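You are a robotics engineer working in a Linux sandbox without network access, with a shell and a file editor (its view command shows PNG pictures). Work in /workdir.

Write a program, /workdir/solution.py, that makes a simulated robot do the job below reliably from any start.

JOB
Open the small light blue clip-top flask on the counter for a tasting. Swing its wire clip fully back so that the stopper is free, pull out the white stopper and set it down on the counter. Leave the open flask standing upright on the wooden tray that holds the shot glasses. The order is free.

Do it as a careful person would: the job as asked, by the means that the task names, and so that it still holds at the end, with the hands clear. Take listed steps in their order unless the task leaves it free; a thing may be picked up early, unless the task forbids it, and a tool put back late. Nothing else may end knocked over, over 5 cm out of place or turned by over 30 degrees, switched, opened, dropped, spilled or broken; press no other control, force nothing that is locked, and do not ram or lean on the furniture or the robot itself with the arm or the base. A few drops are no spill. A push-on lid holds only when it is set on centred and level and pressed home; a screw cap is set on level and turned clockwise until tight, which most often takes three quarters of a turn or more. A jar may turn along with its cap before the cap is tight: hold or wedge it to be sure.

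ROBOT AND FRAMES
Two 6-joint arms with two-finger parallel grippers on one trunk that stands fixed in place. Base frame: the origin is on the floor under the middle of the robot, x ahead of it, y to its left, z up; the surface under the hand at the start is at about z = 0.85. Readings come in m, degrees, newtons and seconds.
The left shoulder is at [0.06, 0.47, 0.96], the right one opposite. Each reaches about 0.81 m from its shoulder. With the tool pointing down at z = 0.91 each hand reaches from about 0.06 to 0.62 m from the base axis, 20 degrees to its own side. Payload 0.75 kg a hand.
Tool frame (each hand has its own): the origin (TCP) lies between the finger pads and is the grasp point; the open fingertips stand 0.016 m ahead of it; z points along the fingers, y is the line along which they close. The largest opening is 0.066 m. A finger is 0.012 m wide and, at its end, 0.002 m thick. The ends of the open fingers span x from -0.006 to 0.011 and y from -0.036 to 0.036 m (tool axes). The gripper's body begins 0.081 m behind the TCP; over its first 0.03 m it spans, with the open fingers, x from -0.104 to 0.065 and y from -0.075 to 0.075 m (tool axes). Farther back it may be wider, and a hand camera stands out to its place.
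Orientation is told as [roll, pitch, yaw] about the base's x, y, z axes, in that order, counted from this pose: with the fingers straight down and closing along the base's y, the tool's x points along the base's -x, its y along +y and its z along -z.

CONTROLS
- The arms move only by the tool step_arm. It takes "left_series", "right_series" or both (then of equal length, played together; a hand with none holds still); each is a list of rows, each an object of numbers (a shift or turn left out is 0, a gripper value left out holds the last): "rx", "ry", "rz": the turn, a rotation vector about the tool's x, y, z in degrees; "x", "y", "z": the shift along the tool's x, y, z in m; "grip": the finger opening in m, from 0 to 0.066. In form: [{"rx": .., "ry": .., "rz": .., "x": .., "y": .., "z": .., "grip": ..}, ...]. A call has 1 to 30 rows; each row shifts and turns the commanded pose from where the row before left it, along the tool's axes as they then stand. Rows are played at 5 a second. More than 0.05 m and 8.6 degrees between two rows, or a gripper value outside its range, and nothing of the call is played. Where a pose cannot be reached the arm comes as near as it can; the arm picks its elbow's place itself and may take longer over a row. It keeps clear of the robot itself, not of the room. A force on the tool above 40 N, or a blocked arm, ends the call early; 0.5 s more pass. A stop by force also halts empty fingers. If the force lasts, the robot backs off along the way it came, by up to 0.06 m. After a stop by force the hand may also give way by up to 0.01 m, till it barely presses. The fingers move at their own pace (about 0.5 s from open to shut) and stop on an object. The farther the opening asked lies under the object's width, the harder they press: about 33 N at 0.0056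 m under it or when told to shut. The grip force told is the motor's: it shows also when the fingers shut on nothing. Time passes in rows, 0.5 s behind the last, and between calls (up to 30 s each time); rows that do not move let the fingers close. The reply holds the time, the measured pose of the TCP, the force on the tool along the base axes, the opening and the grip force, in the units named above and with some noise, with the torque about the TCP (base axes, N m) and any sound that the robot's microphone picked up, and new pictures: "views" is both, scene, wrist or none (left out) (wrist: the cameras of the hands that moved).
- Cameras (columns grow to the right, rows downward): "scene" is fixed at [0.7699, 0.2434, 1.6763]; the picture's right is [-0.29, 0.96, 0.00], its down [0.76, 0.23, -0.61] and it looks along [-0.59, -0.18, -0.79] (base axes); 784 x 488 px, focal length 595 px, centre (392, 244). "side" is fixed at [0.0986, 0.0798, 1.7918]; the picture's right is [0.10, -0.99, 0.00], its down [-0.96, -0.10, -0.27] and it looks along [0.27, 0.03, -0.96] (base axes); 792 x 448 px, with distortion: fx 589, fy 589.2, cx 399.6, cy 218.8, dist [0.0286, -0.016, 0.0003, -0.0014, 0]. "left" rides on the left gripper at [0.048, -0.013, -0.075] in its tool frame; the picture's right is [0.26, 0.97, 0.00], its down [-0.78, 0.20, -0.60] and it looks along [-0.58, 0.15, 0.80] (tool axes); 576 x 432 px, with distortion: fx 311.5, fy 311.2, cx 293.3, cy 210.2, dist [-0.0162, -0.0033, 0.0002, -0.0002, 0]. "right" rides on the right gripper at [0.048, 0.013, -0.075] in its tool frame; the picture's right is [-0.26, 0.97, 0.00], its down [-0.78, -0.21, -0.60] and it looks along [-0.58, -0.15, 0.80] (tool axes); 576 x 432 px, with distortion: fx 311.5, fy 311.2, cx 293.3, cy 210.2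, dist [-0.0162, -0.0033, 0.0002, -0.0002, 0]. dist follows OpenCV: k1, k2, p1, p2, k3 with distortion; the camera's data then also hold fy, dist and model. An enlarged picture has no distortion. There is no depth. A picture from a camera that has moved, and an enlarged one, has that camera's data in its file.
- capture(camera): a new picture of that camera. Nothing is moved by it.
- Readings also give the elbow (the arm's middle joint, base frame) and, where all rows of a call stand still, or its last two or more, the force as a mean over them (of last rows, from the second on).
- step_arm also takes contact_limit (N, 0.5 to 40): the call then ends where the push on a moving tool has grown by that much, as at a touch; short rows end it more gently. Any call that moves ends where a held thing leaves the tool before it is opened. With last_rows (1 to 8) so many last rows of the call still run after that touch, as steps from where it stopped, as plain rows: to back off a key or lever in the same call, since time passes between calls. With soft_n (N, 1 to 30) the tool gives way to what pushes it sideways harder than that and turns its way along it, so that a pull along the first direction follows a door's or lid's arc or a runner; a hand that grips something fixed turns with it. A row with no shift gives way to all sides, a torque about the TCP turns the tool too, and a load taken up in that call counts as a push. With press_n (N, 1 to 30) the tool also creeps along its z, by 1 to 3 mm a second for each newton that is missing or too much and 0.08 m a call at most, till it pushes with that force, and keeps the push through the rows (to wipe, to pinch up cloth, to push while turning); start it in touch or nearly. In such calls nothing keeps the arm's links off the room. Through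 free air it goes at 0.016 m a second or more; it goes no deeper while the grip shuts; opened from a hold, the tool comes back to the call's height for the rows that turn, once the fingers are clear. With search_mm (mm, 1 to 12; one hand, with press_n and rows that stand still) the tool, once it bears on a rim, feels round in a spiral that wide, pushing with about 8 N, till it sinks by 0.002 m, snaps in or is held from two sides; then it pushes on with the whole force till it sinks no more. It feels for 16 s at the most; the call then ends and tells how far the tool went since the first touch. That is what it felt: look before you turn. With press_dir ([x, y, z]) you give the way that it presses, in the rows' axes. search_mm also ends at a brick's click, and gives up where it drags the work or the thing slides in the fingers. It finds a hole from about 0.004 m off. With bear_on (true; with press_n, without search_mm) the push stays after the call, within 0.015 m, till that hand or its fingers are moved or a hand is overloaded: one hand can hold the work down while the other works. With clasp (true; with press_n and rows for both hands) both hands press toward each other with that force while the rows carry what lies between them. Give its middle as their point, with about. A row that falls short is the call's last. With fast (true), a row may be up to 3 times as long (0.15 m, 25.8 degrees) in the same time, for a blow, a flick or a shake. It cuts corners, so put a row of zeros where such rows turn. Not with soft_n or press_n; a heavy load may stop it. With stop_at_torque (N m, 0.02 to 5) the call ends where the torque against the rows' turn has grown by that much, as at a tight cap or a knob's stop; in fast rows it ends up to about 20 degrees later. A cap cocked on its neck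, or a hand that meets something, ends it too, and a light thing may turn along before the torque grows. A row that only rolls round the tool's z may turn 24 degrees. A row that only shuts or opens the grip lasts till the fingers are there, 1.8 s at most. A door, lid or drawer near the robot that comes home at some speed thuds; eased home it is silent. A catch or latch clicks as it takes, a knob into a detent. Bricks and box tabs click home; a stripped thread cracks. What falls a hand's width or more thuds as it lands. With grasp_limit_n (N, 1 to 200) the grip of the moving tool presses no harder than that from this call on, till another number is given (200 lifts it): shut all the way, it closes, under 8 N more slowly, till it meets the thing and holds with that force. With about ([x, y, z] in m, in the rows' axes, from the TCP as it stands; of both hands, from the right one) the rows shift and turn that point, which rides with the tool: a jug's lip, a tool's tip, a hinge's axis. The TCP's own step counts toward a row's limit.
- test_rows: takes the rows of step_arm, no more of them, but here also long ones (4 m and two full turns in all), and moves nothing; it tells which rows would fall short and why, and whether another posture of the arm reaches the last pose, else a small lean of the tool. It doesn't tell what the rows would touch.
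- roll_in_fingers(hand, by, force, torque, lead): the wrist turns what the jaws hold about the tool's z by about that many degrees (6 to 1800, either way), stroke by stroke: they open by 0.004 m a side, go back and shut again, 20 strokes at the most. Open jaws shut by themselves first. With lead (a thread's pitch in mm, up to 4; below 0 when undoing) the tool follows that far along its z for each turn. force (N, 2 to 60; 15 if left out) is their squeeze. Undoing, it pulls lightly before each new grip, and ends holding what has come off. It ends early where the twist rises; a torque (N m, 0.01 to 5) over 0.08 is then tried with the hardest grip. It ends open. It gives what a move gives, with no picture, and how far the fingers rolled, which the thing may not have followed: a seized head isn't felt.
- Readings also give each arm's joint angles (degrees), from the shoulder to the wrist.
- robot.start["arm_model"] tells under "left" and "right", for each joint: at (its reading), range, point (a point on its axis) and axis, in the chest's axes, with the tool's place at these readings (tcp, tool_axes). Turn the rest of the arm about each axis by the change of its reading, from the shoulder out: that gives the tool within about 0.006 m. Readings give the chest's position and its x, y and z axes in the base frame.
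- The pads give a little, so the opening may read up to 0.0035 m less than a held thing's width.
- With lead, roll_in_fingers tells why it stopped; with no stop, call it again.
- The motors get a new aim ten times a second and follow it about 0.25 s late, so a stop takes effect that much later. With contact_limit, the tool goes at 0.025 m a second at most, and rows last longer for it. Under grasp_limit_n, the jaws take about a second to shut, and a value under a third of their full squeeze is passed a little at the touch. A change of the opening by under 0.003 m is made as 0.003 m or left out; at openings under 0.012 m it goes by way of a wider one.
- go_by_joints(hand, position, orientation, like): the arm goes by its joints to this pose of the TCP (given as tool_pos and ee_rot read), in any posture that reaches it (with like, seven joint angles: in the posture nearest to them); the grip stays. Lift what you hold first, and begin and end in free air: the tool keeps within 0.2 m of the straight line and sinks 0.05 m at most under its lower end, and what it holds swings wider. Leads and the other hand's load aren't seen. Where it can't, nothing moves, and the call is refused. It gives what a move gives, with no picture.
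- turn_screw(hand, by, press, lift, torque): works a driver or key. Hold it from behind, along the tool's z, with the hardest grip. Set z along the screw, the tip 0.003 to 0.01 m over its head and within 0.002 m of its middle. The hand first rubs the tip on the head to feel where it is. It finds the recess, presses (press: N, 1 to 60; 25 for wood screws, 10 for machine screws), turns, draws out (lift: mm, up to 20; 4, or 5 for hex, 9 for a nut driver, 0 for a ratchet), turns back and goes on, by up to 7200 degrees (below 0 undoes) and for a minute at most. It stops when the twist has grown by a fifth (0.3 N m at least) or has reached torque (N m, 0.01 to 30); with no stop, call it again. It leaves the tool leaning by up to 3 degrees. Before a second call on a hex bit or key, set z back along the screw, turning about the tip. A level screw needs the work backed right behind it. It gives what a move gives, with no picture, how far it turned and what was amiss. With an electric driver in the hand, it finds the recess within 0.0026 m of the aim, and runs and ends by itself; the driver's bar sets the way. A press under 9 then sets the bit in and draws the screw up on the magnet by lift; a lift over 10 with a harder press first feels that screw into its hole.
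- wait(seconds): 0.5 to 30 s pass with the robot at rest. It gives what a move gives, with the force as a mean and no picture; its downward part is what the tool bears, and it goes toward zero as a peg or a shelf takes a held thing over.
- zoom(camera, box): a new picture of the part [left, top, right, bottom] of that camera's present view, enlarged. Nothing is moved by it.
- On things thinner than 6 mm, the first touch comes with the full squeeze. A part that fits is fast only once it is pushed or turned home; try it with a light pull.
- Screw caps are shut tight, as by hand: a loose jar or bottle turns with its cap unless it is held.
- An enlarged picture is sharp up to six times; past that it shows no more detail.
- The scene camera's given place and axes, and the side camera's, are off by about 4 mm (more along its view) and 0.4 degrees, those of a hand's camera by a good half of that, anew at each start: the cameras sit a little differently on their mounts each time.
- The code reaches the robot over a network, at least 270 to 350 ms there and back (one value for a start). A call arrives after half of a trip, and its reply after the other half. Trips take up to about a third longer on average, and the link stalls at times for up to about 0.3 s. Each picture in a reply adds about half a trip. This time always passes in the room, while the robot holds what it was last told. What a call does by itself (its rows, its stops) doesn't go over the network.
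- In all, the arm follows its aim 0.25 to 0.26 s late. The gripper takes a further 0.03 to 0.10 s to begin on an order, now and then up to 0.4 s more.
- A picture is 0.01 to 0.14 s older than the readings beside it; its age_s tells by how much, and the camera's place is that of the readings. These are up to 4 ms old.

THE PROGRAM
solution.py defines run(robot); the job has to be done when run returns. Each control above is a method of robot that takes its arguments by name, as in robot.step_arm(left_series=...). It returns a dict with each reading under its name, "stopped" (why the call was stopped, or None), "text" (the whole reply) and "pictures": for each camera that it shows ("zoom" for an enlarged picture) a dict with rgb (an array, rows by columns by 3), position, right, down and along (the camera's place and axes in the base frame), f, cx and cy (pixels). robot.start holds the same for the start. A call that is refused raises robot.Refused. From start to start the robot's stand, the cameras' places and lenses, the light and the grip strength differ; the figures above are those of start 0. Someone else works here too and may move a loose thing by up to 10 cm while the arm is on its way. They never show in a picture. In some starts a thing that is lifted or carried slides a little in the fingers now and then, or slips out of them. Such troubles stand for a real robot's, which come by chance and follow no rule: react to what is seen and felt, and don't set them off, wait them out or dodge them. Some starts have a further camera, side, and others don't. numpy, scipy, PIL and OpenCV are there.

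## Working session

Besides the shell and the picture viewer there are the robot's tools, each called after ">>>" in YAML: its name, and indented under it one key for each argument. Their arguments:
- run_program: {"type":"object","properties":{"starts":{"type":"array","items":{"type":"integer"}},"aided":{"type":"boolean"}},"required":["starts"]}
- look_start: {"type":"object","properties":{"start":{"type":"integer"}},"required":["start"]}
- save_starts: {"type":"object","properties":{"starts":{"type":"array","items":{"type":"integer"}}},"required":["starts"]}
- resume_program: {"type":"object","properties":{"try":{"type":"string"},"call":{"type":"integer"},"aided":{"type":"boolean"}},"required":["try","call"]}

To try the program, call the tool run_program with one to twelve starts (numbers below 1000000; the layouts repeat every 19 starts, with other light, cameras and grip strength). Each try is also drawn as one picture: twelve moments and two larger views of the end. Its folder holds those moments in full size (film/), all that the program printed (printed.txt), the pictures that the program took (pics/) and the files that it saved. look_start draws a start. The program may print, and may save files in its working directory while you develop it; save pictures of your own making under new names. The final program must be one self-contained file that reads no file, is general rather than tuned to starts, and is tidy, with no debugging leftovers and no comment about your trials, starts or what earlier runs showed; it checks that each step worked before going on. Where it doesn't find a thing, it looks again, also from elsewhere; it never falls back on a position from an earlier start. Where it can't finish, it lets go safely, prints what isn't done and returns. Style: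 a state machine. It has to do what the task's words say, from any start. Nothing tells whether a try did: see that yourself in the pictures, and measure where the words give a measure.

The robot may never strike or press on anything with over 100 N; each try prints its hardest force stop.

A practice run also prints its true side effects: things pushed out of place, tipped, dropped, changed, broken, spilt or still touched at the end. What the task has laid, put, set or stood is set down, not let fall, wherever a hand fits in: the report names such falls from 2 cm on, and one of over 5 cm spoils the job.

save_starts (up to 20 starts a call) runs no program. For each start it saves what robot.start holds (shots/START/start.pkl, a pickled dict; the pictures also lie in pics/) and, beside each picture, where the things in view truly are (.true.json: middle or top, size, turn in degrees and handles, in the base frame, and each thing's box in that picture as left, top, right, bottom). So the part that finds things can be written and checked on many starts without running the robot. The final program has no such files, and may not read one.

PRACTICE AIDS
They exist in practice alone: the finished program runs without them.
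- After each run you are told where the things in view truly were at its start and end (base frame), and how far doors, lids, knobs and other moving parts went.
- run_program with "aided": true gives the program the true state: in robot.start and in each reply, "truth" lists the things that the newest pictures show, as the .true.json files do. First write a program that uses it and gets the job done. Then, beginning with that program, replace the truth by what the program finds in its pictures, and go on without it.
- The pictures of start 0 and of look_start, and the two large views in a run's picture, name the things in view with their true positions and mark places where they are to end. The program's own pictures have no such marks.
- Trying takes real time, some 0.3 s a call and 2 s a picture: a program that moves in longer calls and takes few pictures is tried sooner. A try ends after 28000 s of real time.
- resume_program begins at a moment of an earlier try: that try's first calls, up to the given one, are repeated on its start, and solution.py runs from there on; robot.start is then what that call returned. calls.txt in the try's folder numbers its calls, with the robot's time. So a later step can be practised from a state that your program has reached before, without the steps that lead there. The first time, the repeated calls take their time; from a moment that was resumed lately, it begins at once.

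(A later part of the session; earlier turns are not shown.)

```bash
cd /workdir && ls && cat src/a_head.py && cat src/d_arm.py
```

```text
dbg.py
e1.py
e10.py
e2.py
e3.py
e4.py
e5.py
e6.py
e7.py
e8.py
e9.py
lib0.py
mk.sh
mont.py
pics
runs
shots
solution.py
src
start0
t1.py
t10.py
t11.py
t2.py
t3.py
t4.py
t5.py
t6.py
t7.py
t8.py
t9.py
tmp
util.py
x_log.py
x_look.py
x_tail.py
from dataclasses import dataclass, replace

import cv2
import numpy as np
from scipy.ndimage import gaussian_filter1d
from scipy.spatial.transform import Rotation

MM = 0.001
UP = np.array([0.0, 0.0, 1.0])
TOOL_DOWN = np.diag([-1.0, 1.0, -1.0])
COUNTER_Z = 0.85


# ---------------------------------------------------------------- geometry

def turn(vector):
    """Rotation matrix of a rotation vector given in degrees."""
    return Rotation.from_rotvec(vector, degrees=True).as_matrix()


def turn_of(matrix):
    """Rotation vector, in degrees, of a rotation matrix."""
    return Rotation.from_matrix(matrix).as_rotvec(degrees=True)


def norm(vector):
    return float(np.linalg.norm(vector))


def wrap(angle):
    return (angle + 180.0) % 360.0 - 180.0


def heading_of(vector):
    return float(np.degrees(np.arctan2(vector[1], vector[0])))


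def level(heading):
    """Horizontal unit vector with this heading."""
    return np.array([np.cos(np.radians(heading)), np.sin(np.radians(heading)), 0.0])


def aim(heading, dip):
    """Tool axes with the fingers along a heading, dipped below the horizontal, closing level."""
    return turn(heading * UP) @ turn([0.0, dip - 90.0, 0.0]) @ TOOL_DOWN


def righting(axis):
    """The least turn that makes this axis vertical."""
    normal = np.cross(axis, UP)
    return turn(normal / max(norm(normal), 1e-9) * np.degrees(np.arctan2(norm(normal), axis[2])))


@dataclass(frozen=True)
class Pose:
    """A rigid placement: origin p and axes R."""
    p: np.ndarray
    R: np.ndarray

    def __call__(self, points):
        return np.asarray(points, float) @ self.R.T + self.p

    def __matmul__(self, other):
        return Pose(self(other.p), self.R @ other.R)

    def inverse(self):
        return Pose(-self.p @ self.R, self.R.T)

    def shifted(self, shift):
        return Pose(self.p + shift, self.R)

    def turned(self, rotation, about):
        return Pose(about + rotation @ (self.p - about), rotation @ self.R)

    def backed(self, distance):
        """The pose drawn back along its own z."""
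        return self.shifted(-distance * self.R[:, 2])

    def toward(self, other, share):
        return Pose(self.p + share * (other.p - self.p),
                    self.R @ turn(share * turn_of(self.R.T @ other.R)))

    @property
    def heading(self):
        return heading_of(self.R[:, 0])

    @property
    def tilt(self):
        return float(np.degrees(np.arccos(np.clip(self.R[2, 2], -1.0, 1.0))))


def upright(x, y, z, heading):
    return Pose(np.array([x, y, z], float), turn(heading * UP))


# ---------------------------------------------------------------- arms

class Trouble(Exception):
    """A step did not work."""


class Chain:
    """Kinematics of one arm, from the robot's own description."""

    def __init__(self, start, side):
        model = start["arm_model"][side]
        chest = np.array(start["chest position"])
        self.rest = np.array(model["at"])
        self.limits = np.array(model["range"]).T
        self.points = np.array(model["point"]) + chest
        self.axes = np.array(model["axis"])
        self.shoulder = self.points[1]
        self.tool = Pose(np.array(model["tcp"]) + chest,
                         Rotation.from_matrix(np.array(model["tool_axes"]).T).as_matrix())

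    def forward(self, joints):
        """The tool's pose and Jacobian."""
        link = Pose(np.zeros(3), np.eye(3))
        points, axes = [], []
        for rotation, point, axis in zip(turn(self.axes * (joints - self.rest)[:, None]), self.points, self.axes):
            points.append(link(point))
            axes.append(link.R @ axis)
            link = link @ Pose(point - rotation @ point, rotation)
        tool = link @ self.tool
        return tool, np.hstack([np.cross(axes, tool.p - np.array(points)), axes]).T

    def pose(self, joints):
        return self.forward(joints)[0]

    def solve(self, goal, joints):
        """Joint angles for a pose, sought from the given ones, and what is left of the distance."""
        weights = np.array([1.0, 1.0, 1.0, 0.2, 0.2, 0.2])
        for _ in range(60):
            tool, jacobian = self.forward(joints)
            miss = np.append(goal.p - tool.p, np.radians(turn_of(goal.R @ tool.R.T))) * weights
            if norm(miss) < 3e-5:
                break
            jacobian = jacobian * weights[:, None]
            damping = np.eye(6) * (1e-5 + 0.1 * miss @ miss)
            step = np.degrees(jacobian.T @ np.linalg.solve(jacobian @ jacobian.T + damping, miss))
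            joints = np.clip(joints + step * min(1.0, 20.0 / np.abs(step).max()), *self.limits)
        return joints, norm(miss)


class Arm:
    """One arm. Poses are in the terms of its own readings; commands make up for sag, friction and load."""

    SAG = np.array([0.0, -0.9, 0.0, -0.35, -0.1, -0.1, 0.0])
    FRICTION = np.array([0.13, 1.0, 0.0, 0.42, 0.15, 0.18, 0.16])
    STIFFNESS = np.array([157.0, 300.0, 1.0, 400.0, 100.0, 120.0, 40.0])

    def __init__(self, robot, side):
        self.robot, self.side = robot, side
        self.chain = Chain(robot.start, side)
        self.read(robot.start)
        self.restart()
        self.command = self.pose.turned(righting(-self.pose.R[:, 2]), self.chain.shoulder)
        self.sag = self.SAG.copy()

    def read(self, reply):
        rotation = Rotation.from_euler("xyz", reply[self.side + "_ee_rot"], degrees=True)
        self.pose = Pose(np.array(reply[self.side + "_tool_pos"]), rotation.as_matrix() @ TOOL_DOWN)
        self.joints = self.chain.solve(self.pose, np.array(reply[self.side + "_joint angles"]))[0]
        self.opening = reply[self.side + "_gripper_width"]
        self.squeeze = reply[self.side + "_grasp_force"]

    def restart(self):
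        """Takes the measured pose as the commanded one, as the robot does after a stop."""
        self.command = self.goal = self.pose
        self.goal_joints, self.way, self.force = self.joints, np.zeros(7), np.zeros(3)

    def stay(self):
        """Makes the present pose the goal, with no lead against friction."""
        self.goal, self.goal_joints, self.way = self.pose, self.joints, np.zeros(7)

    def rows(self, path):
        """Rows that lead through a list of joint angles while the tool presses with self.force."""
        rows = []
        for joints in path:
            self.way = np.clip(self.way + (joints - self.goal_joints) / 0.03, -1.0, 1.0)
            self.goal_joints = joints
            self.goal, jacobian = self.chain.forward(joints)
            lead = self.sag + self.FRICTION * self.way + np.degrees(self.force @ jacobian[:3] / self.STIFFNESS)
            start, end = self.command, self.chain.pose(joints + lead)
            parts = 1 + int(max(norm(end.p - start.p) / 0.048, norm(turn_of(start.R.T @ end.R)) / 8.4))
            for part in range(parts):
                command = start.toward(end, (part + 1) / parts)
                step = self.command.inverse() @ command
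                rows.append(dict(zip(("x", "y", "z", "rx", "ry", "rz"), [*step.p.tolist(), *turn_of(step.R).tolist()])))
                self.command = command
        return rows

    def bearing(self, force):
        """Rows that bring the tool's push to this force while it stays in place."""
        rows, before = [], self.force
        for share in np.linspace(0.0, 1.0, 3 + int(norm(force - before) / 4.0))[1:]:
            self.force = before + share * (force - before)
            rows += self.rows([self.goal_joints])
        return rows

    def line(self, goals, speed):
        """Joint angles along straight lines from the present goal through these poses."""
        path, start, joints = [], self.goal, self.goal_joints
        for goal in goals:
            count = 1 + int(max(norm(goal.p - start.p), 0.003 * norm(turn_of(start.R.T @ goal.R))) / (0.2 * speed))
            for index in range(count):
                joints, miss = self.chain.solve(start.toward(goal, (index + 1) / count), joints)
                if miss > 0.003:
                    raise Trouble(f"the {self.side} arm does not reach {np.round(goal.p, 2)}")
                path.append(joints)
            start = goal
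        return path

    def push(self, *goals, speed=0.03):
        """Moves on from the last goal, with no correction: for work in contact."""
        play({self: self.rows(self.line(goals, speed))})

    def move(self, *goals, speed=0.08, within=None):
        """Moves through free air, and makes up what is missing until the tool is that near."""
        self.force = np.zeros(3)
        for _ in range(4):
            self.goal, self.goal_joints = self.pose, self.joints
            self.push(*goals, speed=speed)
            self.sag += np.clip(self.goal_joints - self.joints, -0.8, 0.8)
            goals = goals[-1:]
            if within is None or norm(self.pose.p - self.goal.p) < within:
                break

    def grip(self, opening, force=200.0):
        play({self: [{"grip": float(opening)}]}, grasp_limit_n=force)


def play(series, **options):
    """Plays the rows of one arm, or of both together, and lets them come to rest."""
    count = 1 + max(map(len, series.values()))
    series = {arm: rows + [{"x": 0.0}] * (count - len(rows)) for arm, rows in series.items()}
    for first in range(0, count, 30):
        batch = {arm.side + "_series": rows[first:first + 30] for arm, rows in series.items()}
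        reply = next(iter(series)).robot.step_arm(**batch, **options)
        for arm in series:
            arm.read(reply)
            if reply["stopped"]:
                arm.restart()
        if reply["stopped"]:
            raise Trouble(reply["stopped"])
```

```bash
cd /workdir && cat src/b_fit.py
```

```text
# ---------------------------------------------------------------- pictures

class View:
    """A picture freed of distortion, with its camera (x right, y down, z along the view)."""

    def __init__(self, picture):
        self.f = picture["f"]
        self.centre = np.array([picture["cx"], picture["cy"]]) - 0.5
        self.rgb = np.ascontiguousarray(picture["rgb"], np.uint8)
        if "dist" in picture:
            plain = np.array([[self.f, 0, self.centre[0]], [0, self.f, self.centre[1]], [0, 0, 1]])
            lens = plain.copy()
            lens[1, 1] = picture.get("fy", self.f)
            maps = cv2.initUndistortRectifyMap(lens, np.array(picture["dist"], float), None, plain,
                                               self.rgb.shape[1::-1], cv2.CV_32FC1)
            self.rgb = cv2.remap(self.rgb, *maps, cv2.INTER_CUBIC, borderMode=cv2.BORDER_REPLICATE)
        axes = np.array([picture["right"], picture["down"], picture["along"]], float).T
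        self.camera = Pose(np.array(picture["position"], float), Rotation.from_matrix(axes).as_matrix())
        self.size = np.array(self.rgb.shape[1::-1])
        self.tone = np.log(self.rgb.astype(np.float32) + 25.0)

    def depth(self, points):
        return (np.asarray(points) - self.camera.p) @ self.camera.R[:, 2]

    def project(self, points):
        local = (np.asarray(points) - self.camera.p) @ self.camera.R
        return self.centre + self.f * local[..., :2] / np.maximum(local[..., 2:], 0.01)

    def ray(self, pixel):
        direction = self.camera.R @ np.append((np.asarray(pixel) - self.centre) / self.f, 1.0)
        return direction / norm(direction)

    def at_height(self, pixel, z):
        """Where the ray through a pixel meets the level z."""
        direction = self.ray(pixel)
        return self.camera.p + direction * (z - self.camera.p[2]) / min(direction[2], -1e-3)

    def shows(self, pixels, margin=3.0):
        return np.all((pixels >= margin) & (pixels <= self.size - 1 - margin), axis=-1)


def sample(image, pixels):
    """Interpolated values of an image on a grid of pixel positions."""
    return cv2.remap(image, np.asarray(pixels, np.float32), None, cv2.INTER_LINEAR,
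                     borderMode=cv2.BORDER_REPLICATE)


# ---------------------------------------------------------------- the flask's shape
# Its frame: origin under the foot, z up, y along the clip's hinge; the clip swings toward +x,
# the side that bears the red charm.

PIVOT_Z = 114.0 * MM
CLIP_RADIUS = 37.7 * MM
CLIP_HALF_WIDTH = 13.0 * MM
CLIP_OPEN = 85.0
WIRE_RADIUS = 1.0 * MM
STOPPER_Z = 144.5 * MM
STOPPER_FOOT = 10.5 * MM
BODY, STOPPER, WIRE = range(3)


def rings(*sections):
    """Points on elliptic sections given as (z, half depth, half width) in mm."""
    around = np.linspace(0.0, 2.0 * np.pi, 48, endpoint=False)
    return MM * np.vstack([np.c_[x * np.cos(around), y * np.sin(around), np.full(48, z)]
                           for z, x, y in sections])


BODY_POINTS = rings((9.5, 11.6, 16.8), (20, 11.9, 19.7), (30, 12.1, 21.8), (40, 12.2, 23.2),
                    (50, 12.3, 24.0), (60, 12.3, 24.0), (70, 12.2, 23.1), (80, 12.1, 21.2),
                    (90, 11.9, 18.3), (100, 11.5, 14.2), (105, 11.1, 11.6), (107, 9.8, 10.0))
STOPPER_POINTS = rings((140.3, 9.8, 9.8), (147.6, 9.8, 9.8), (149.0, 8.4, 8.4))


def clip_point(angle, radius, side):
    """A point of the clip in the flask's frame; side runs from -1 to 1 across it."""
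    angle = np.radians(angle)
    return np.stack(np.broadcast_arrays(radius * np.sin(angle), side * CLIP_HALF_WIDTH,
                                        PIVOT_Z + radius * np.cos(angle)), -1)


@dataclass(frozen=True)
class Flask:
    """Where the flask is, the state of its parts, and how well each part matched a picture."""
    pose: Pose
    clip: float = 0.0
    parts: tuple = (BODY, STOPPER, WIRE)
    match: tuple = (0.0, 0.0, 0.0)

    @property
    def top(self):
        return self.pose(STOPPER_Z * UP)

    @property
    def middle(self):
        return self.pose(0.075 * UP)


def outline(view, pose, cloud, count):
    """Evenly spaced points on a convex part's silhouette, and the outward normals in the picture."""
    pixels = view.project(pose(cloud))
    hull = cv2.convexHull(pixels.astype(np.float32), returnPoints=False)[:, 0]
    after = np.roll(hull, -1)
    sight = pose.inverse()(view.camera.p) - cloud[hull]
    sight /= np.linalg.norm(sight, axis=1, keepdims=True)
    lengths = np.linalg.norm(np.cross(cloud[after] - cloud[hull], sight), axis=1) + 1e-9
    ends = np.cumsum(lengths)
    places = (np.arange(count) + 0.5) / count * ends[-1]
    edge = np.searchsorted(ends, places)
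    share = ((ends[edge] - places) / lengths[edge])[:, None]
    points = share * cloud[hull[edge]] + (1.0 - share) * cloud[after[edge]]
    return points, normals_of(pixels[after[edge]] - pixels[hull[edge]])


def normals_of(tangents):
    return tangents[:, ::-1] * [1.0, -1.0] / (np.linalg.norm(tangents, axis=1, keepdims=True) + 1e-9)


def wire_line(view, flask):
    """Points on the middle of the clip's wire, but for those that are seen end-on or lie behind the neck."""
    radii = np.linspace(0.008, CLIP_RADIUS - 0.003, 18)
    stretches = (clip_point(flask.clip, radii, -1.0), clip_point(flask.clip, radii, 1.0),
                 clip_point(flask.clip, CLIP_RADIUS, np.linspace(-0.8, 0.8, 16)))
    points, normals = [], []
    for line in stretches:
        ends = flask.pose(line[[0, -1]])
        run = np.diff(view.project(ends), axis=0)
        if norm(run) * view.depth(ends[0]) / view.f > 0.25 * norm(ends[1] - ends[0]):
            points.append(line)
            normals.append(np.repeat(normals_of(run), len(line), axis=0))
    points, normals = np.vstack(points), np.vstack(normals)
    sight = flask.pose.inverse()(view.camera.p) - points
    share = -(points * sight)[:, :2].sum(axis=1) / (sight[:, :2] ** 2).sum(axis=1)
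    nearest = points + np.maximum(share, 0.0)[:, None] * sight
    seen = (np.hypot(nearest[:, 0], nearest[:, 1]) > 10.0 * MM) | (nearest[:, 2] > 149.0 * MM)
    return points[seen], normals[seen]


def stopper_line(view, pose):
    """The silhouette of the stopper's head, closed below by the near half of its lower rim."""
    points, normals = outline(view, pose, STOPPER_POINTS, 60)
    upper = points[:, 2] > STOPPER_POINTS[0, 2] + 0.5 * MM
    facing = heading_of(pose.inverse()(view.camera.p)) + np.linspace(-70.0, 70.0, 18)
    rim = turn(facing[:, None] * UP) @ STOPPER_POINTS[0]
    rim_normals = -normals_of(np.gradient(view.project(pose(rim)), axis=0))
    return np.vstack([points[upper], rim]), np.vstack([normals[upper], rim_normals])


def part_line(view, flask, part):
    if part == BODY:
        return outline(view, flask.pose, BODY_POINTS, 110)
    return stopper_line(view, flask.pose) if part == STOPPER else wire_line(view, flask)


def edge_evidence(view, places, normals, part, reach):
    """How much the picture looks like this part's edge, from 0 to 1, along each normal.

    Gives the offsets (m), the evidence for each place and offset, and pixels per metre.
    """
    scale = view.f / np.maximum(view.depth(places), 0.02)
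    step = WIRE_RADIUS / 6.0
    pad = 18
    offsets = step * np.arange(-int(reach / step) - pad, int(reach / step) + pad + 1)
    across = normals * scale[:, None]
    along = across[:, ::-1] * [1.0, -1.0]
    grid = view.project(places)[:, None] + offsets[:, None] * across[:, None]
    tone = np.mean([sample(view.tone, grid + side * MM * along[:, None])
                    for side in (-0.8, -0.4, 0.0, 0.4, 0.8)], axis=0)
    blur = max(0.35 * MM if part == BODY else 0.2 * MM, 0.7 / np.median(scale)) / step
    slope = gaussian_filter1d(tone, blur, axis=1, order=1) * blur * 2.5
    if part == BODY:
        evidence = saturated(slope[..., 0] - slope[..., 1], 0.09)
    elif part == STOPPER:
        inside = np.roll(whiteness(gaussian_filter1d(tone, blur, axis=1)), int(2.0 * blur + 2.0), axis=1)
        evidence = saturated(-slope[..., 1:].mean(axis=2), 0.08) * inside
    else:
        colour = slope - slope.mean(axis=2, keepdims=True)
        power = (slope ** 2).mean(axis=2) + 6.0 * (colour ** 2).mean(axis=2)
        edge = power / (power + 0.5 * gaussian_filter1d(power, 2.5 * blur, axis=1) + 0.06 ** 2)
        evidence = np.roll(edge, 6, axis=1) * np.roll(edge, -6, axis=1) * greyness(gaussian_filter1d(tone, 4.0, axis=1)) ** 0.5
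    evidence *= view.shows(grid)
    return offsets[pad:-pad], evidence[:, pad:-pad], scale


def saturated(value, half):
    value = np.maximum(value, 0.0)
    return value ** 2 / (value ** 2 + half ** 2)


def greyness(tone):
    return 1.0 / (1.0 + (np.ptp(tone, axis=-1) / 0.4) ** 4)


def whiteness(tone):
    return np.clip((tone.min(axis=-1) - 4.6) / 0.7, 0.0, 1.0) / (1.0 + (np.ptp(tone, axis=-1) / 0.3) ** 4)


def varied(flask, change, about):
    """The flask shifted (mm) and turned (degrees) about a point, with its clip swung on (degrees)."""
    pose = flask.pose.turned(turn(change[3:6]), about).shifted(change[:3] * MM)
    return replace(flask, pose=pose, clip=flask.clip + change[6])


def matched(views, flask):
    """The flask with the mean evidence that the views give for each part."""
    match = []
    for part in (BODY, STOPPER, WIRE):
        found = [np.zeros(3)]
        for view in views:
            points, normals = part_line(view, flask, part)
            places = flask.pose(points)
            evidence = edge_evidence(view, places, normals, part, 0.6 * MM if part == BODY else 0.35 * MM)[1]
            found.append(evidence.max(axis=1)[view.shows(view.project(places))])
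        match.append(float(np.concatenate(found).mean()))
    return replace(flask, match=tuple(match))


def fit_flask(views, guess, spread, blurs=(2.5, 2.0, 1.5, 1.0, 0.8, 0.6, 0.5, 0.4)):
    """Draws the model onto the edges in the views.

    spread is the guess's uncertainty, in the terms of varied(); blurs are the search widths in mm.
    """
    about = guess.pose(0.1 * UP)
    change = np.zeros(7)
    prior = np.diag(1.0 / np.maximum(spread, 1e-3) ** 2)
    for blur in blurs:
        flask = varied(guess, change, about)
        hinge, pivot = flask.pose.R[:, 1], flask.pose(PIVOT_Z * UP)
        slopes, evidences, noises = [], [], []
        for view in views:
            for part in flask.parts:
                points, normals = part_line(view, flask, part)
                places = flask.pose(points)
                offsets, evidence, scale = edge_evidence(view, places, normals, part, 3.5 * blur * MM)
                arms = places - about - change[:3] * MM
                motions = ([np.tile(axis * MM, (len(places), 1)) for axis in np.eye(3)]
                           + [np.radians(np.cross(axis, arms)) for axis in np.eye(3)]
                           + [np.radians(np.cross(hinge, places - pivot)) * (part == WIRE)])
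                moved = view.project(places + 0.1 * np.array(motions)) - view.project(places)
                slopes.append((10.0 * (moved * normals).sum(axis=2) / scale / MM).T)
                evidences.append(evidence ** 3)
                noises.append(np.hypot(1.6 if part == BODY else 0.7, 2.0 / scale / MM))
        slope, evidence, noise = np.vstack(slopes), np.vstack(evidences), np.concatenate(noises)
        step = np.zeros(7)
        for _ in range(5):
            weight = evidence * np.exp(-0.5 * ((offsets / MM - (slope @ step)[:, None]) / blur) ** 2)
            total = weight.sum(axis=1)
            wanted = weight @ offsets / MM / (total + 1e-9)
            weighted = slope.T * total / (total + 0.15) / (noise ** 2 + (2.0 * blur) ** 2)
            step = np.linalg.solve(weighted @ slope + prior, weighted @ wanted - prior @ change)
        change = change + step
    return matched(views, varied(guess, change, about))


def blueness(view):
    """How much each pixel has the flask's light blue, from 0 to 1."""
    red, green, blue = np.moveaxis(cv2.GaussianBlur(view.tone, (0, 0), 0.8), 2, 0)
    return (np.clip((green - red - 0.02) / 0.06, 0, 1)
            * np.clip((1.2 * (green - red) + 0.07 - (blue - green)) / 0.05, 0, 1)
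            * np.clip((0.36 - (blue - green)) / 0.06, 0, 1) * np.clip((blue - green + 0.04) / 0.04, 0, 1))


def slid_onto_colours(view, guess, reach):
    """The guess shifted across the view, by up to reach, to where it best covers blue and white."""
    scale = view.f / view.depth(guess.pose(PIVOT_Z * UP))
    shrink = min(1.0, 1.0 / MM / scale)
    pad = int(reach * scale * shrink)
    layers = [(BODY_POINTS, blueness(view))] + [(STOPPER_POINTS, 2.0 * whiteness(view.tone))] * (STOPPER in guess.parts)
    score = 0.0
    for cloud, colour in layers:
        colour = cv2.resize(colour, None, fx=shrink, fy=shrink, interpolation=cv2.INTER_AREA)
        hull = cv2.convexHull((view.project(guess.pose(cloud)) * shrink + pad).astype(np.int32))
        inside = cv2.fillConvexPoly(np.zeros(np.add(colour.shape, 2 * pad), np.float32), hull, 1.0)
        pattern = 2.0 * inside - cv2.dilate(inside, np.ones((9, 9), np.uint8))
        score += cv2.matchTemplate(pattern, colour, cv2.TM_CCORR)
        score -= cv2.matchTemplate(inside, np.full_like(colour, 0.3), cv2.TM_CCORR)
    shift = (pad - np.array(cv2.minMaxLoc(score)[3])) / shrink / scale
    return replace(guess, pose=guess.pose.shifted(view.camera.R[:, :2] @ shift))
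```

```bash
cd /workdir && cat e10.py x_look.py x_log.py x_tail.py mk.sh dbg.py util.py mont.py
```

```text
def servo(A,f,point,tag,within=0.0015):
    for i in range(4):
        A.move(Pose(f.pose(point),A.goal.R),within=.0015,speed=0.05)
        f=look(A,f,[3,3,3,1.5,1.5,2,1],0,tag)
        if norm(f.pose(point)-A.pose.p)<within: break
    return f
def seat(A):
    A.stay()
    for i in range(16):
        A.push(A.goal.shifted([0,0,-.004]))
        if A.pose.p[2]-A.goal.p[2]>0.003: break
def run(robot):
    robot=Spy(robot); L,R=Arm(robot,'left'),Arm(robot,'right'); scene=View(robot.start['pictures']['scene'])
    def true():
        t=robot.thing('flask'); b=robot.thing('wire clip')['pivot']; return Flask(upright(b[0],b[1],b[2]-.114,t['yaw']-90),robot.thing('wire clip')['now'])
    def snap(): zoom_on(robot,'scene',scene,true().pose([0,0,.12]),.06)
    f=true(); tray=np.array(robot.thing('tray')['centre'])
    G=Pose(np.array([-0.002,0.016,.116]),aim(98,28))
    g=f.pose@G.shifted([.01,-.09,0])
    L.move(g.shifted([0,0,.1]),g)
    f=look(L,f,[10,10,10,4,4,3,1],0.12,'far')
    L.move(f.pose@G.shifted([0.006,-.045,0]))
    f=look(L,f,[3,3,3,2,2,2,1],0,'near')
    fl=servo(L,f,G.p,'in',.002); log(L.joints)
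    L.grip(0,8); L.grip(0); held=L.pose.inverse()@fl.pose; seat(L)
    f=true()
    C=Pose(np.array([0.010,.018,.161]),aim(-90,45)); R.grip(.03)
    R.move(f.pose@C.shifted([0,.09,.06]),f.pose@C.shifted([0,.07,0])); log(R.joints)
    f=look(R,f,[10,10,10,4,4,3,1],0.12,'far')
    R.move(f.pose@C.backed(.025))
    f=look(R,f,[3,3,3,2,2,2,1],0,'near')
    f=servo(R,f,C.backed(.008).p,'in',.003)
    R.push(Pose(f.pose(C.backed(-.004).p),R.goal.R))
    for i in range(6):
        R.push(R.goal.shifted(f.pose.R[:,0]*.003))
        if R.squeeze>.6: break
    else: return
    X=f.pose.R[:,0]; L.stay(); R.stay(); D=X+.3*R.pose.R[:,2]; snap()
    for F in np.arange(6,32,2.5):
        gap=R.pose.p-L.pose.p
        play({L:L.bearing(-F*D*[1,1,0]-3*UP),R:R.bearing(F*D)}); log('    dq',np.round(L.joints-L.goal_joints,1),np.round(R.joints-R.goal_joints,1))
        if (R.pose.p-L.pose.p-gap)@X>.006 and F>6: break
    snap(); L.stay(); R.stay(); play({L:L.bearing(0*X),R:R.bearing(0*X)})
    R.move(R.pose.shifted(-X*.012).backed(.025))
    seat(L); L.stay(); play({L:L.bearing(0*X)}); L.grip(L.opening+.008); L.grip(.06)
    fl=look(L,replace(fl,pose=L.pose@held,clip=15),[5,5,3,2,2,4,5],0.02,'free')
    fl=servo(L,fl,[0.001,-.008,.099],'low'); L.grip(0,8); L.grip(0); fl=look(L,fl,[3,3,3,2,2,4,3],0,'held'); snap()
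    f=look(R,replace(f,clip=15),[8,8,3,2,2,4,5],0.06,'swing'); X=f.pose.R[:,0]
    tip=np.array([.006,-.015*np.sign(R.goal.R[:,1]@X),.014])
    R.move(Pose(f.pose(clip_point(5,.033,.9))-R.goal.R@tip,R.goal.R).backed(.012))
    for a in np.arange(5,105,8):
        r=np.interp(a,[10,40],[.033,.030]); y=np.interp(a,[15,45],[.9,.1])
        R.push(Pose(f.pose(clip_point(a,r,y))-R.goal.R@tip,R.goal.R)); log('   a',a,'lag',np.round((R.pose.p-R.goal.p)*1000,1))
    snap(); shot(robot,'right'); shot(robot,'left')
    R.move(R.pose.shifted([0,0,.01]).backed(.04)); R.grip(.04)
    S=Pose(np.array([0,.003,.159]),aim(-90,40))
    R.move(f.pose@S.backed(.025))
    f=look(R,replace(f,clip=85),[3,3,3,2,2,3,8],0,'stopper')
    f=servo(R,f,S.p,'stopper'); R.grip(0,8); R.grip(0); snap()
    L.stay(); R.stay(); Z=f.pose.R[:,2]
    for F in np.arange(6,40,4):
        gap=R.pose.p-L.pose.p
        play({L:L.bearing(-F*Z*.7),R:R.bearing(F*Z)}); log('    dq',np.round(L.joints-L.goal_joints,1),np.round(R.joints-R.goal_joints,1))
        if robot.thing('stopper')['centre'][2]-robot.thing('flask')['centre'][2]>.078: break
    snap(); L.stay(); R.stay(); play({L:L.bearing(0*X),R:R.bearing(0*X)})
    R.move(R.pose.shifted([0,0,.02]),Pose(f.pose(S.p+[0,.15,.02]),R.goal.R),Pose(f.pose(S.p+[0,.15,-.11]),R.goal.R))
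    for i in range(14):
        R.push(R.goal.shifted([0,0,-.004])); log('   lag',np.round((R.pose.p-R.goal.p)*1000,1))
        if R.pose.p[2]-R.goal.p[2]>0.003: break
    shot(robot,'right'); R.stay(); play({R:R.bearing(0*X)}); R.grip(.03); R.move(R.pose.shifted([0,0,.12]))
    held=L.pose.inverse()@fl.pose; t=true(); spot=tray+[0,-.04,0]; spot[2]=.859
    yaw=heading_of(spot-L.chain.shoulder)-heading_of(t.pose.p-L.chain.shoulder)
    P=L.pose.turned(turn(yaw*UP),fl.pose.p).shifted(spot-t.pose.p)
    L.move(L.pose.shifted([0,0,.09]),P.shifted([0,0,.085]),P.shifted([0,0,.02])); log(L.joints)
    for i in range(14):
        L.push(L.goal.shifted([0,0,-.004])); log('   lag',np.round((L.pose.p-L.goal.p)*1000,1))
        if L.pose.p[2]-L.goal.p[2]>0.003: break
    shot(robot,'scene'); L.stay(); play({L:L.bearing(0*X)}); L.grip(L.opening+.008); L.grip(.066); shot(robot,'left')
    L.move(L.pose.shifted(-.05*level(heading_of(L.pose.R[:,2])))); L.move(L.pose.shifted([0,0,.1])); shot(robot,'scene')
def first_fit(v,guess,spread,reach):
    c=[]; neck=guess.pose(PIVOT_Z*UP); d=neck-v.camera.p; d/=norm(d)
    for k in (-1.2,0,1.2):
        h=replace(guess,pose=guess.pose.shifted(d*k*spread[0]*MM))
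        h=slid_onto_colours(v,h,reach)
        for a in (-3,0,3): c.append(fit_flask([v],replace(h,pose=h.pose.backed(a*MM)),spread))
    return max(c,key=lambda f:sum(f.match))
def look(A,guess,spread,reach=0,tag=''):
    r=A.robot.capture(camera=A.side); v=View(r['pictures'][A.side]); spread=np.array(spread,float)
    f=first_fit(v,guess,spread,max(reach,.02))
    z=zoom_on(A.robot,A.side,v,f.pose([0,0,.13]),0.04); f=fit_flask([v,z],f,spread,(1.5,1,.7,.5,.4))
    cv2.imwrite('look%03d.png'%A.robot.n,draw(v,f,2,450,tag))
    T=lambda f:(f.pose.p,f.pose.R,f.clip,f.parts)
    enc=lambda p:{**p,'rgb':cv2.imencode('.png',np.array(p['rgb'],np.uint8))[1]}
    pickle.dump(dict(tag=tag,side=A.side,tool=(A.pose.p,A.pose.R),opening=A.opening,guess=T(guess),fit=T(f),spread=spread,reach=reach,pics=[enc(r['pictures'][A.side]),enc(A.robot.last['pictures']['zoom'])],truth=[r.get('truth'),A.robot.last.get('truth')]),open('look%03d.pkl'%A.robot.n,'wb'))
    log('   look',tag,'dtop',np.round((f.top-guess.top)*1000,1),'drot',np.round(turn_of(f.pose.R@guess.pose.R.T),1),np.round(f.match,2),'clip %.0f'%f.clip,'top in tool',np.round(A.pose.inverse()(f.top)*1000,1))
    if f.match[0]<.2 or f.match[1]<.3: raise Trouble('lost')
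    return f
import pickle, builtins
np.set_printoptions(suppress=True,linewidth=200,precision=4)
def log(*a): builtins.print(*a,file=open('log.txt','a'))
class Spy:
    def __init__(s,robot): s.r=robot; s.start=robot.start; s.Refused=robot.Refused; s.n=0; s.last=robot.start; s.rec=[]
    def thing(s,name):
        for t in s.last.get('truth',[]):
            if name in t['name']: return t
    def __getattr__(s,name):
        def call(**kw):
            r=getattr(s.r,name)(**kw); s.n+=1; s.last=r
            if name=='step_arm':
                f,c,st=s.thing('flask'),s.thing('wire clip'),s.thing('stopper'); I=lambda v,k=1:' '.join('%.0f'%(a*k) for a in v)
                log('%d t%.0f'%(s.n,r['t']),*['%s%d [%s] F[%s] w%.1f g%.1f'%(h[0].upper(),len(kw[h+'_series']),I(r[h+'_tool_pos'],1000),I(r[h+'_contact_force']),r[h+'_gripper_width']*1000,r[h+'_grasp_force']) for h in ('left','right') if h+'_series' in kw],
                    '| f[%s] y%.0f t%s'%(I(f['centre'],1000),f['yaw'],f['tilt']) if f else '', 'c%.1f'%c['now'] if c else '', 's[%s]'%I(st['centre'],1000) if st else '', r['stopped'] or '', *[l for l in r['text'].split('\n') if 'sound' in l or 'heard' in l])
            return r
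        return call
def zoom_on(robot,cam,view,X,half):
    h=min(half*view.f/view.depth(X),view.size[1]/2); c=np.clip(view.project(X),h,view.size-h)
    return View(robot.zoom(camera=cam,box=[int(v) for v in (*(c-h),*(c+h))])['pictures']['zoom'])
def shot(robot,cam): return View(robot.capture(camera=cam)['pictures'][cam])
_run=run
def run(robot):
    try: _run(robot)
    except Trouble as e: log('TROUBLE',e)
cat src/a_head.py src/b_fit.py src/d_arm.py dbg.py x_log.py x_look.py "$@" > solution.py
def draw(view,flask,k=1.0,crop=None,text=''):
    im=cv2.resize(view.rgb[:,:,::-1],None,fx=k,fy=k,interpolation=cv2.INTER_CUBIC)
    allp=[]
    for part,col in zip((BODY,STOPPER,WIRE),((0,0,255),(0,200,0),(255,0,255))):
        if part not in flask.parts: continue
        pts,n=part_line(view,flask,part)
        for u in (view.project(flask.pose(pts))+.5)*k-.5:
            cv2.circle(im,tuple(int(a) for a in np.clip(u,-9999,9999)*16),20,col,-1,cv2.LINE_AA,4); allp.append(u)
    if crop:
        allp=np.clip(allp,0,im.shape[1::-1]); c=(allp.min(0)+allp.max(0))/2; h=max(np.ptp(allp,axis=0).max()*1.25,60)
        im=cv2.resize(cv2.getRectSubPix(im,(int(h),int(h)),tuple(map(float,np.clip(c,0,np.array(im.shape[1::-1])-1)))),(crop,crop),interpolation=cv2.INTER_AREA)
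    t=text+' %.2f %.2f %.2f c%.0f'%(*flask.match,flask.clip)
    cv2.putText(im,t,(3,14),0,.45,(0,0,0),3); cv2.putText(im,t,(3,14),0,.45,(0,255,255),1)
    return im
def grid(ims,cols,out):
    ims=list(ims)
    while len(ims)%cols: ims.append(np.zeros_like(ims[0]))
    cv2.imwrite(out,np.vstack([np.hstack(ims[i:i+cols]) for i in range(0,len(ims),cols)]))
import json, cv2, numpy as np
def load(f):
    f=f.replace('.png','')
    p=json.load(open(f+'.json')); p={k:(np.array(v) if isinstance(v,list) else v) for k,v in p.items()}
    p['rgb']=cv2.imread(f+'.png')[:,:,::-1].copy(); return p
import glob
def src(*pre):
    g={'__name__':'sol'}
    import sys,types; m=types.ModuleType('sol'); sys.modules['sol']=m
    for f in sorted(glob.glob('/workdir/src/*.py')):
        if not pre or f.split('/')[-1][0] in pre[0]: exec(compile(open(f).read(),f,'exec'),m.__dict__)
    return {k:v for k,v in m.__dict__.items() if not k.startswith('__')}
import sys, cv2, numpy as np, os
def mont(files,out,cols=3,w=600,label=True):
    ims=[]
    for f in files:
        im=cv2.imread(f) if isinstance(f,str) else f
        h=int(round(w*0.75))
        s=min(w/im.shape[1],h/im.shape[0])
        im=cv2.resize(im,None,fx=s,fy=s,interpolation=cv2.INTER_AREA if s<1 else cv2.INTER_CUBIC)
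        c=np.zeros((h,w,3),np.uint8); c[:im.shape[0],:im.shape[1]]=im[:h,:w]
        if label and isinstance(f,str):
            t=os.path.basename(f) if label is True else f.replace('runs/','').replace('/pics','')
            cv2.putText(c,t,(5,18),0,0.55,(0,0,0),3); cv2.putText(c,t,(5,18),0,0.55,(0,255,0),1)
        ims.append(c)
    while len(ims)%cols: ims.append(np.zeros_like(ims[0]))
    cv2.imwrite(out,np.vstack([np.hstack(ims[i:i+cols]) for i in range(0,len(ims),cols)]))
if __name__=='__main__':
    mont(sys.argv[4:],sys.argv[1],int(sys.argv[2]),int(sys.argv[3]),'full')
```

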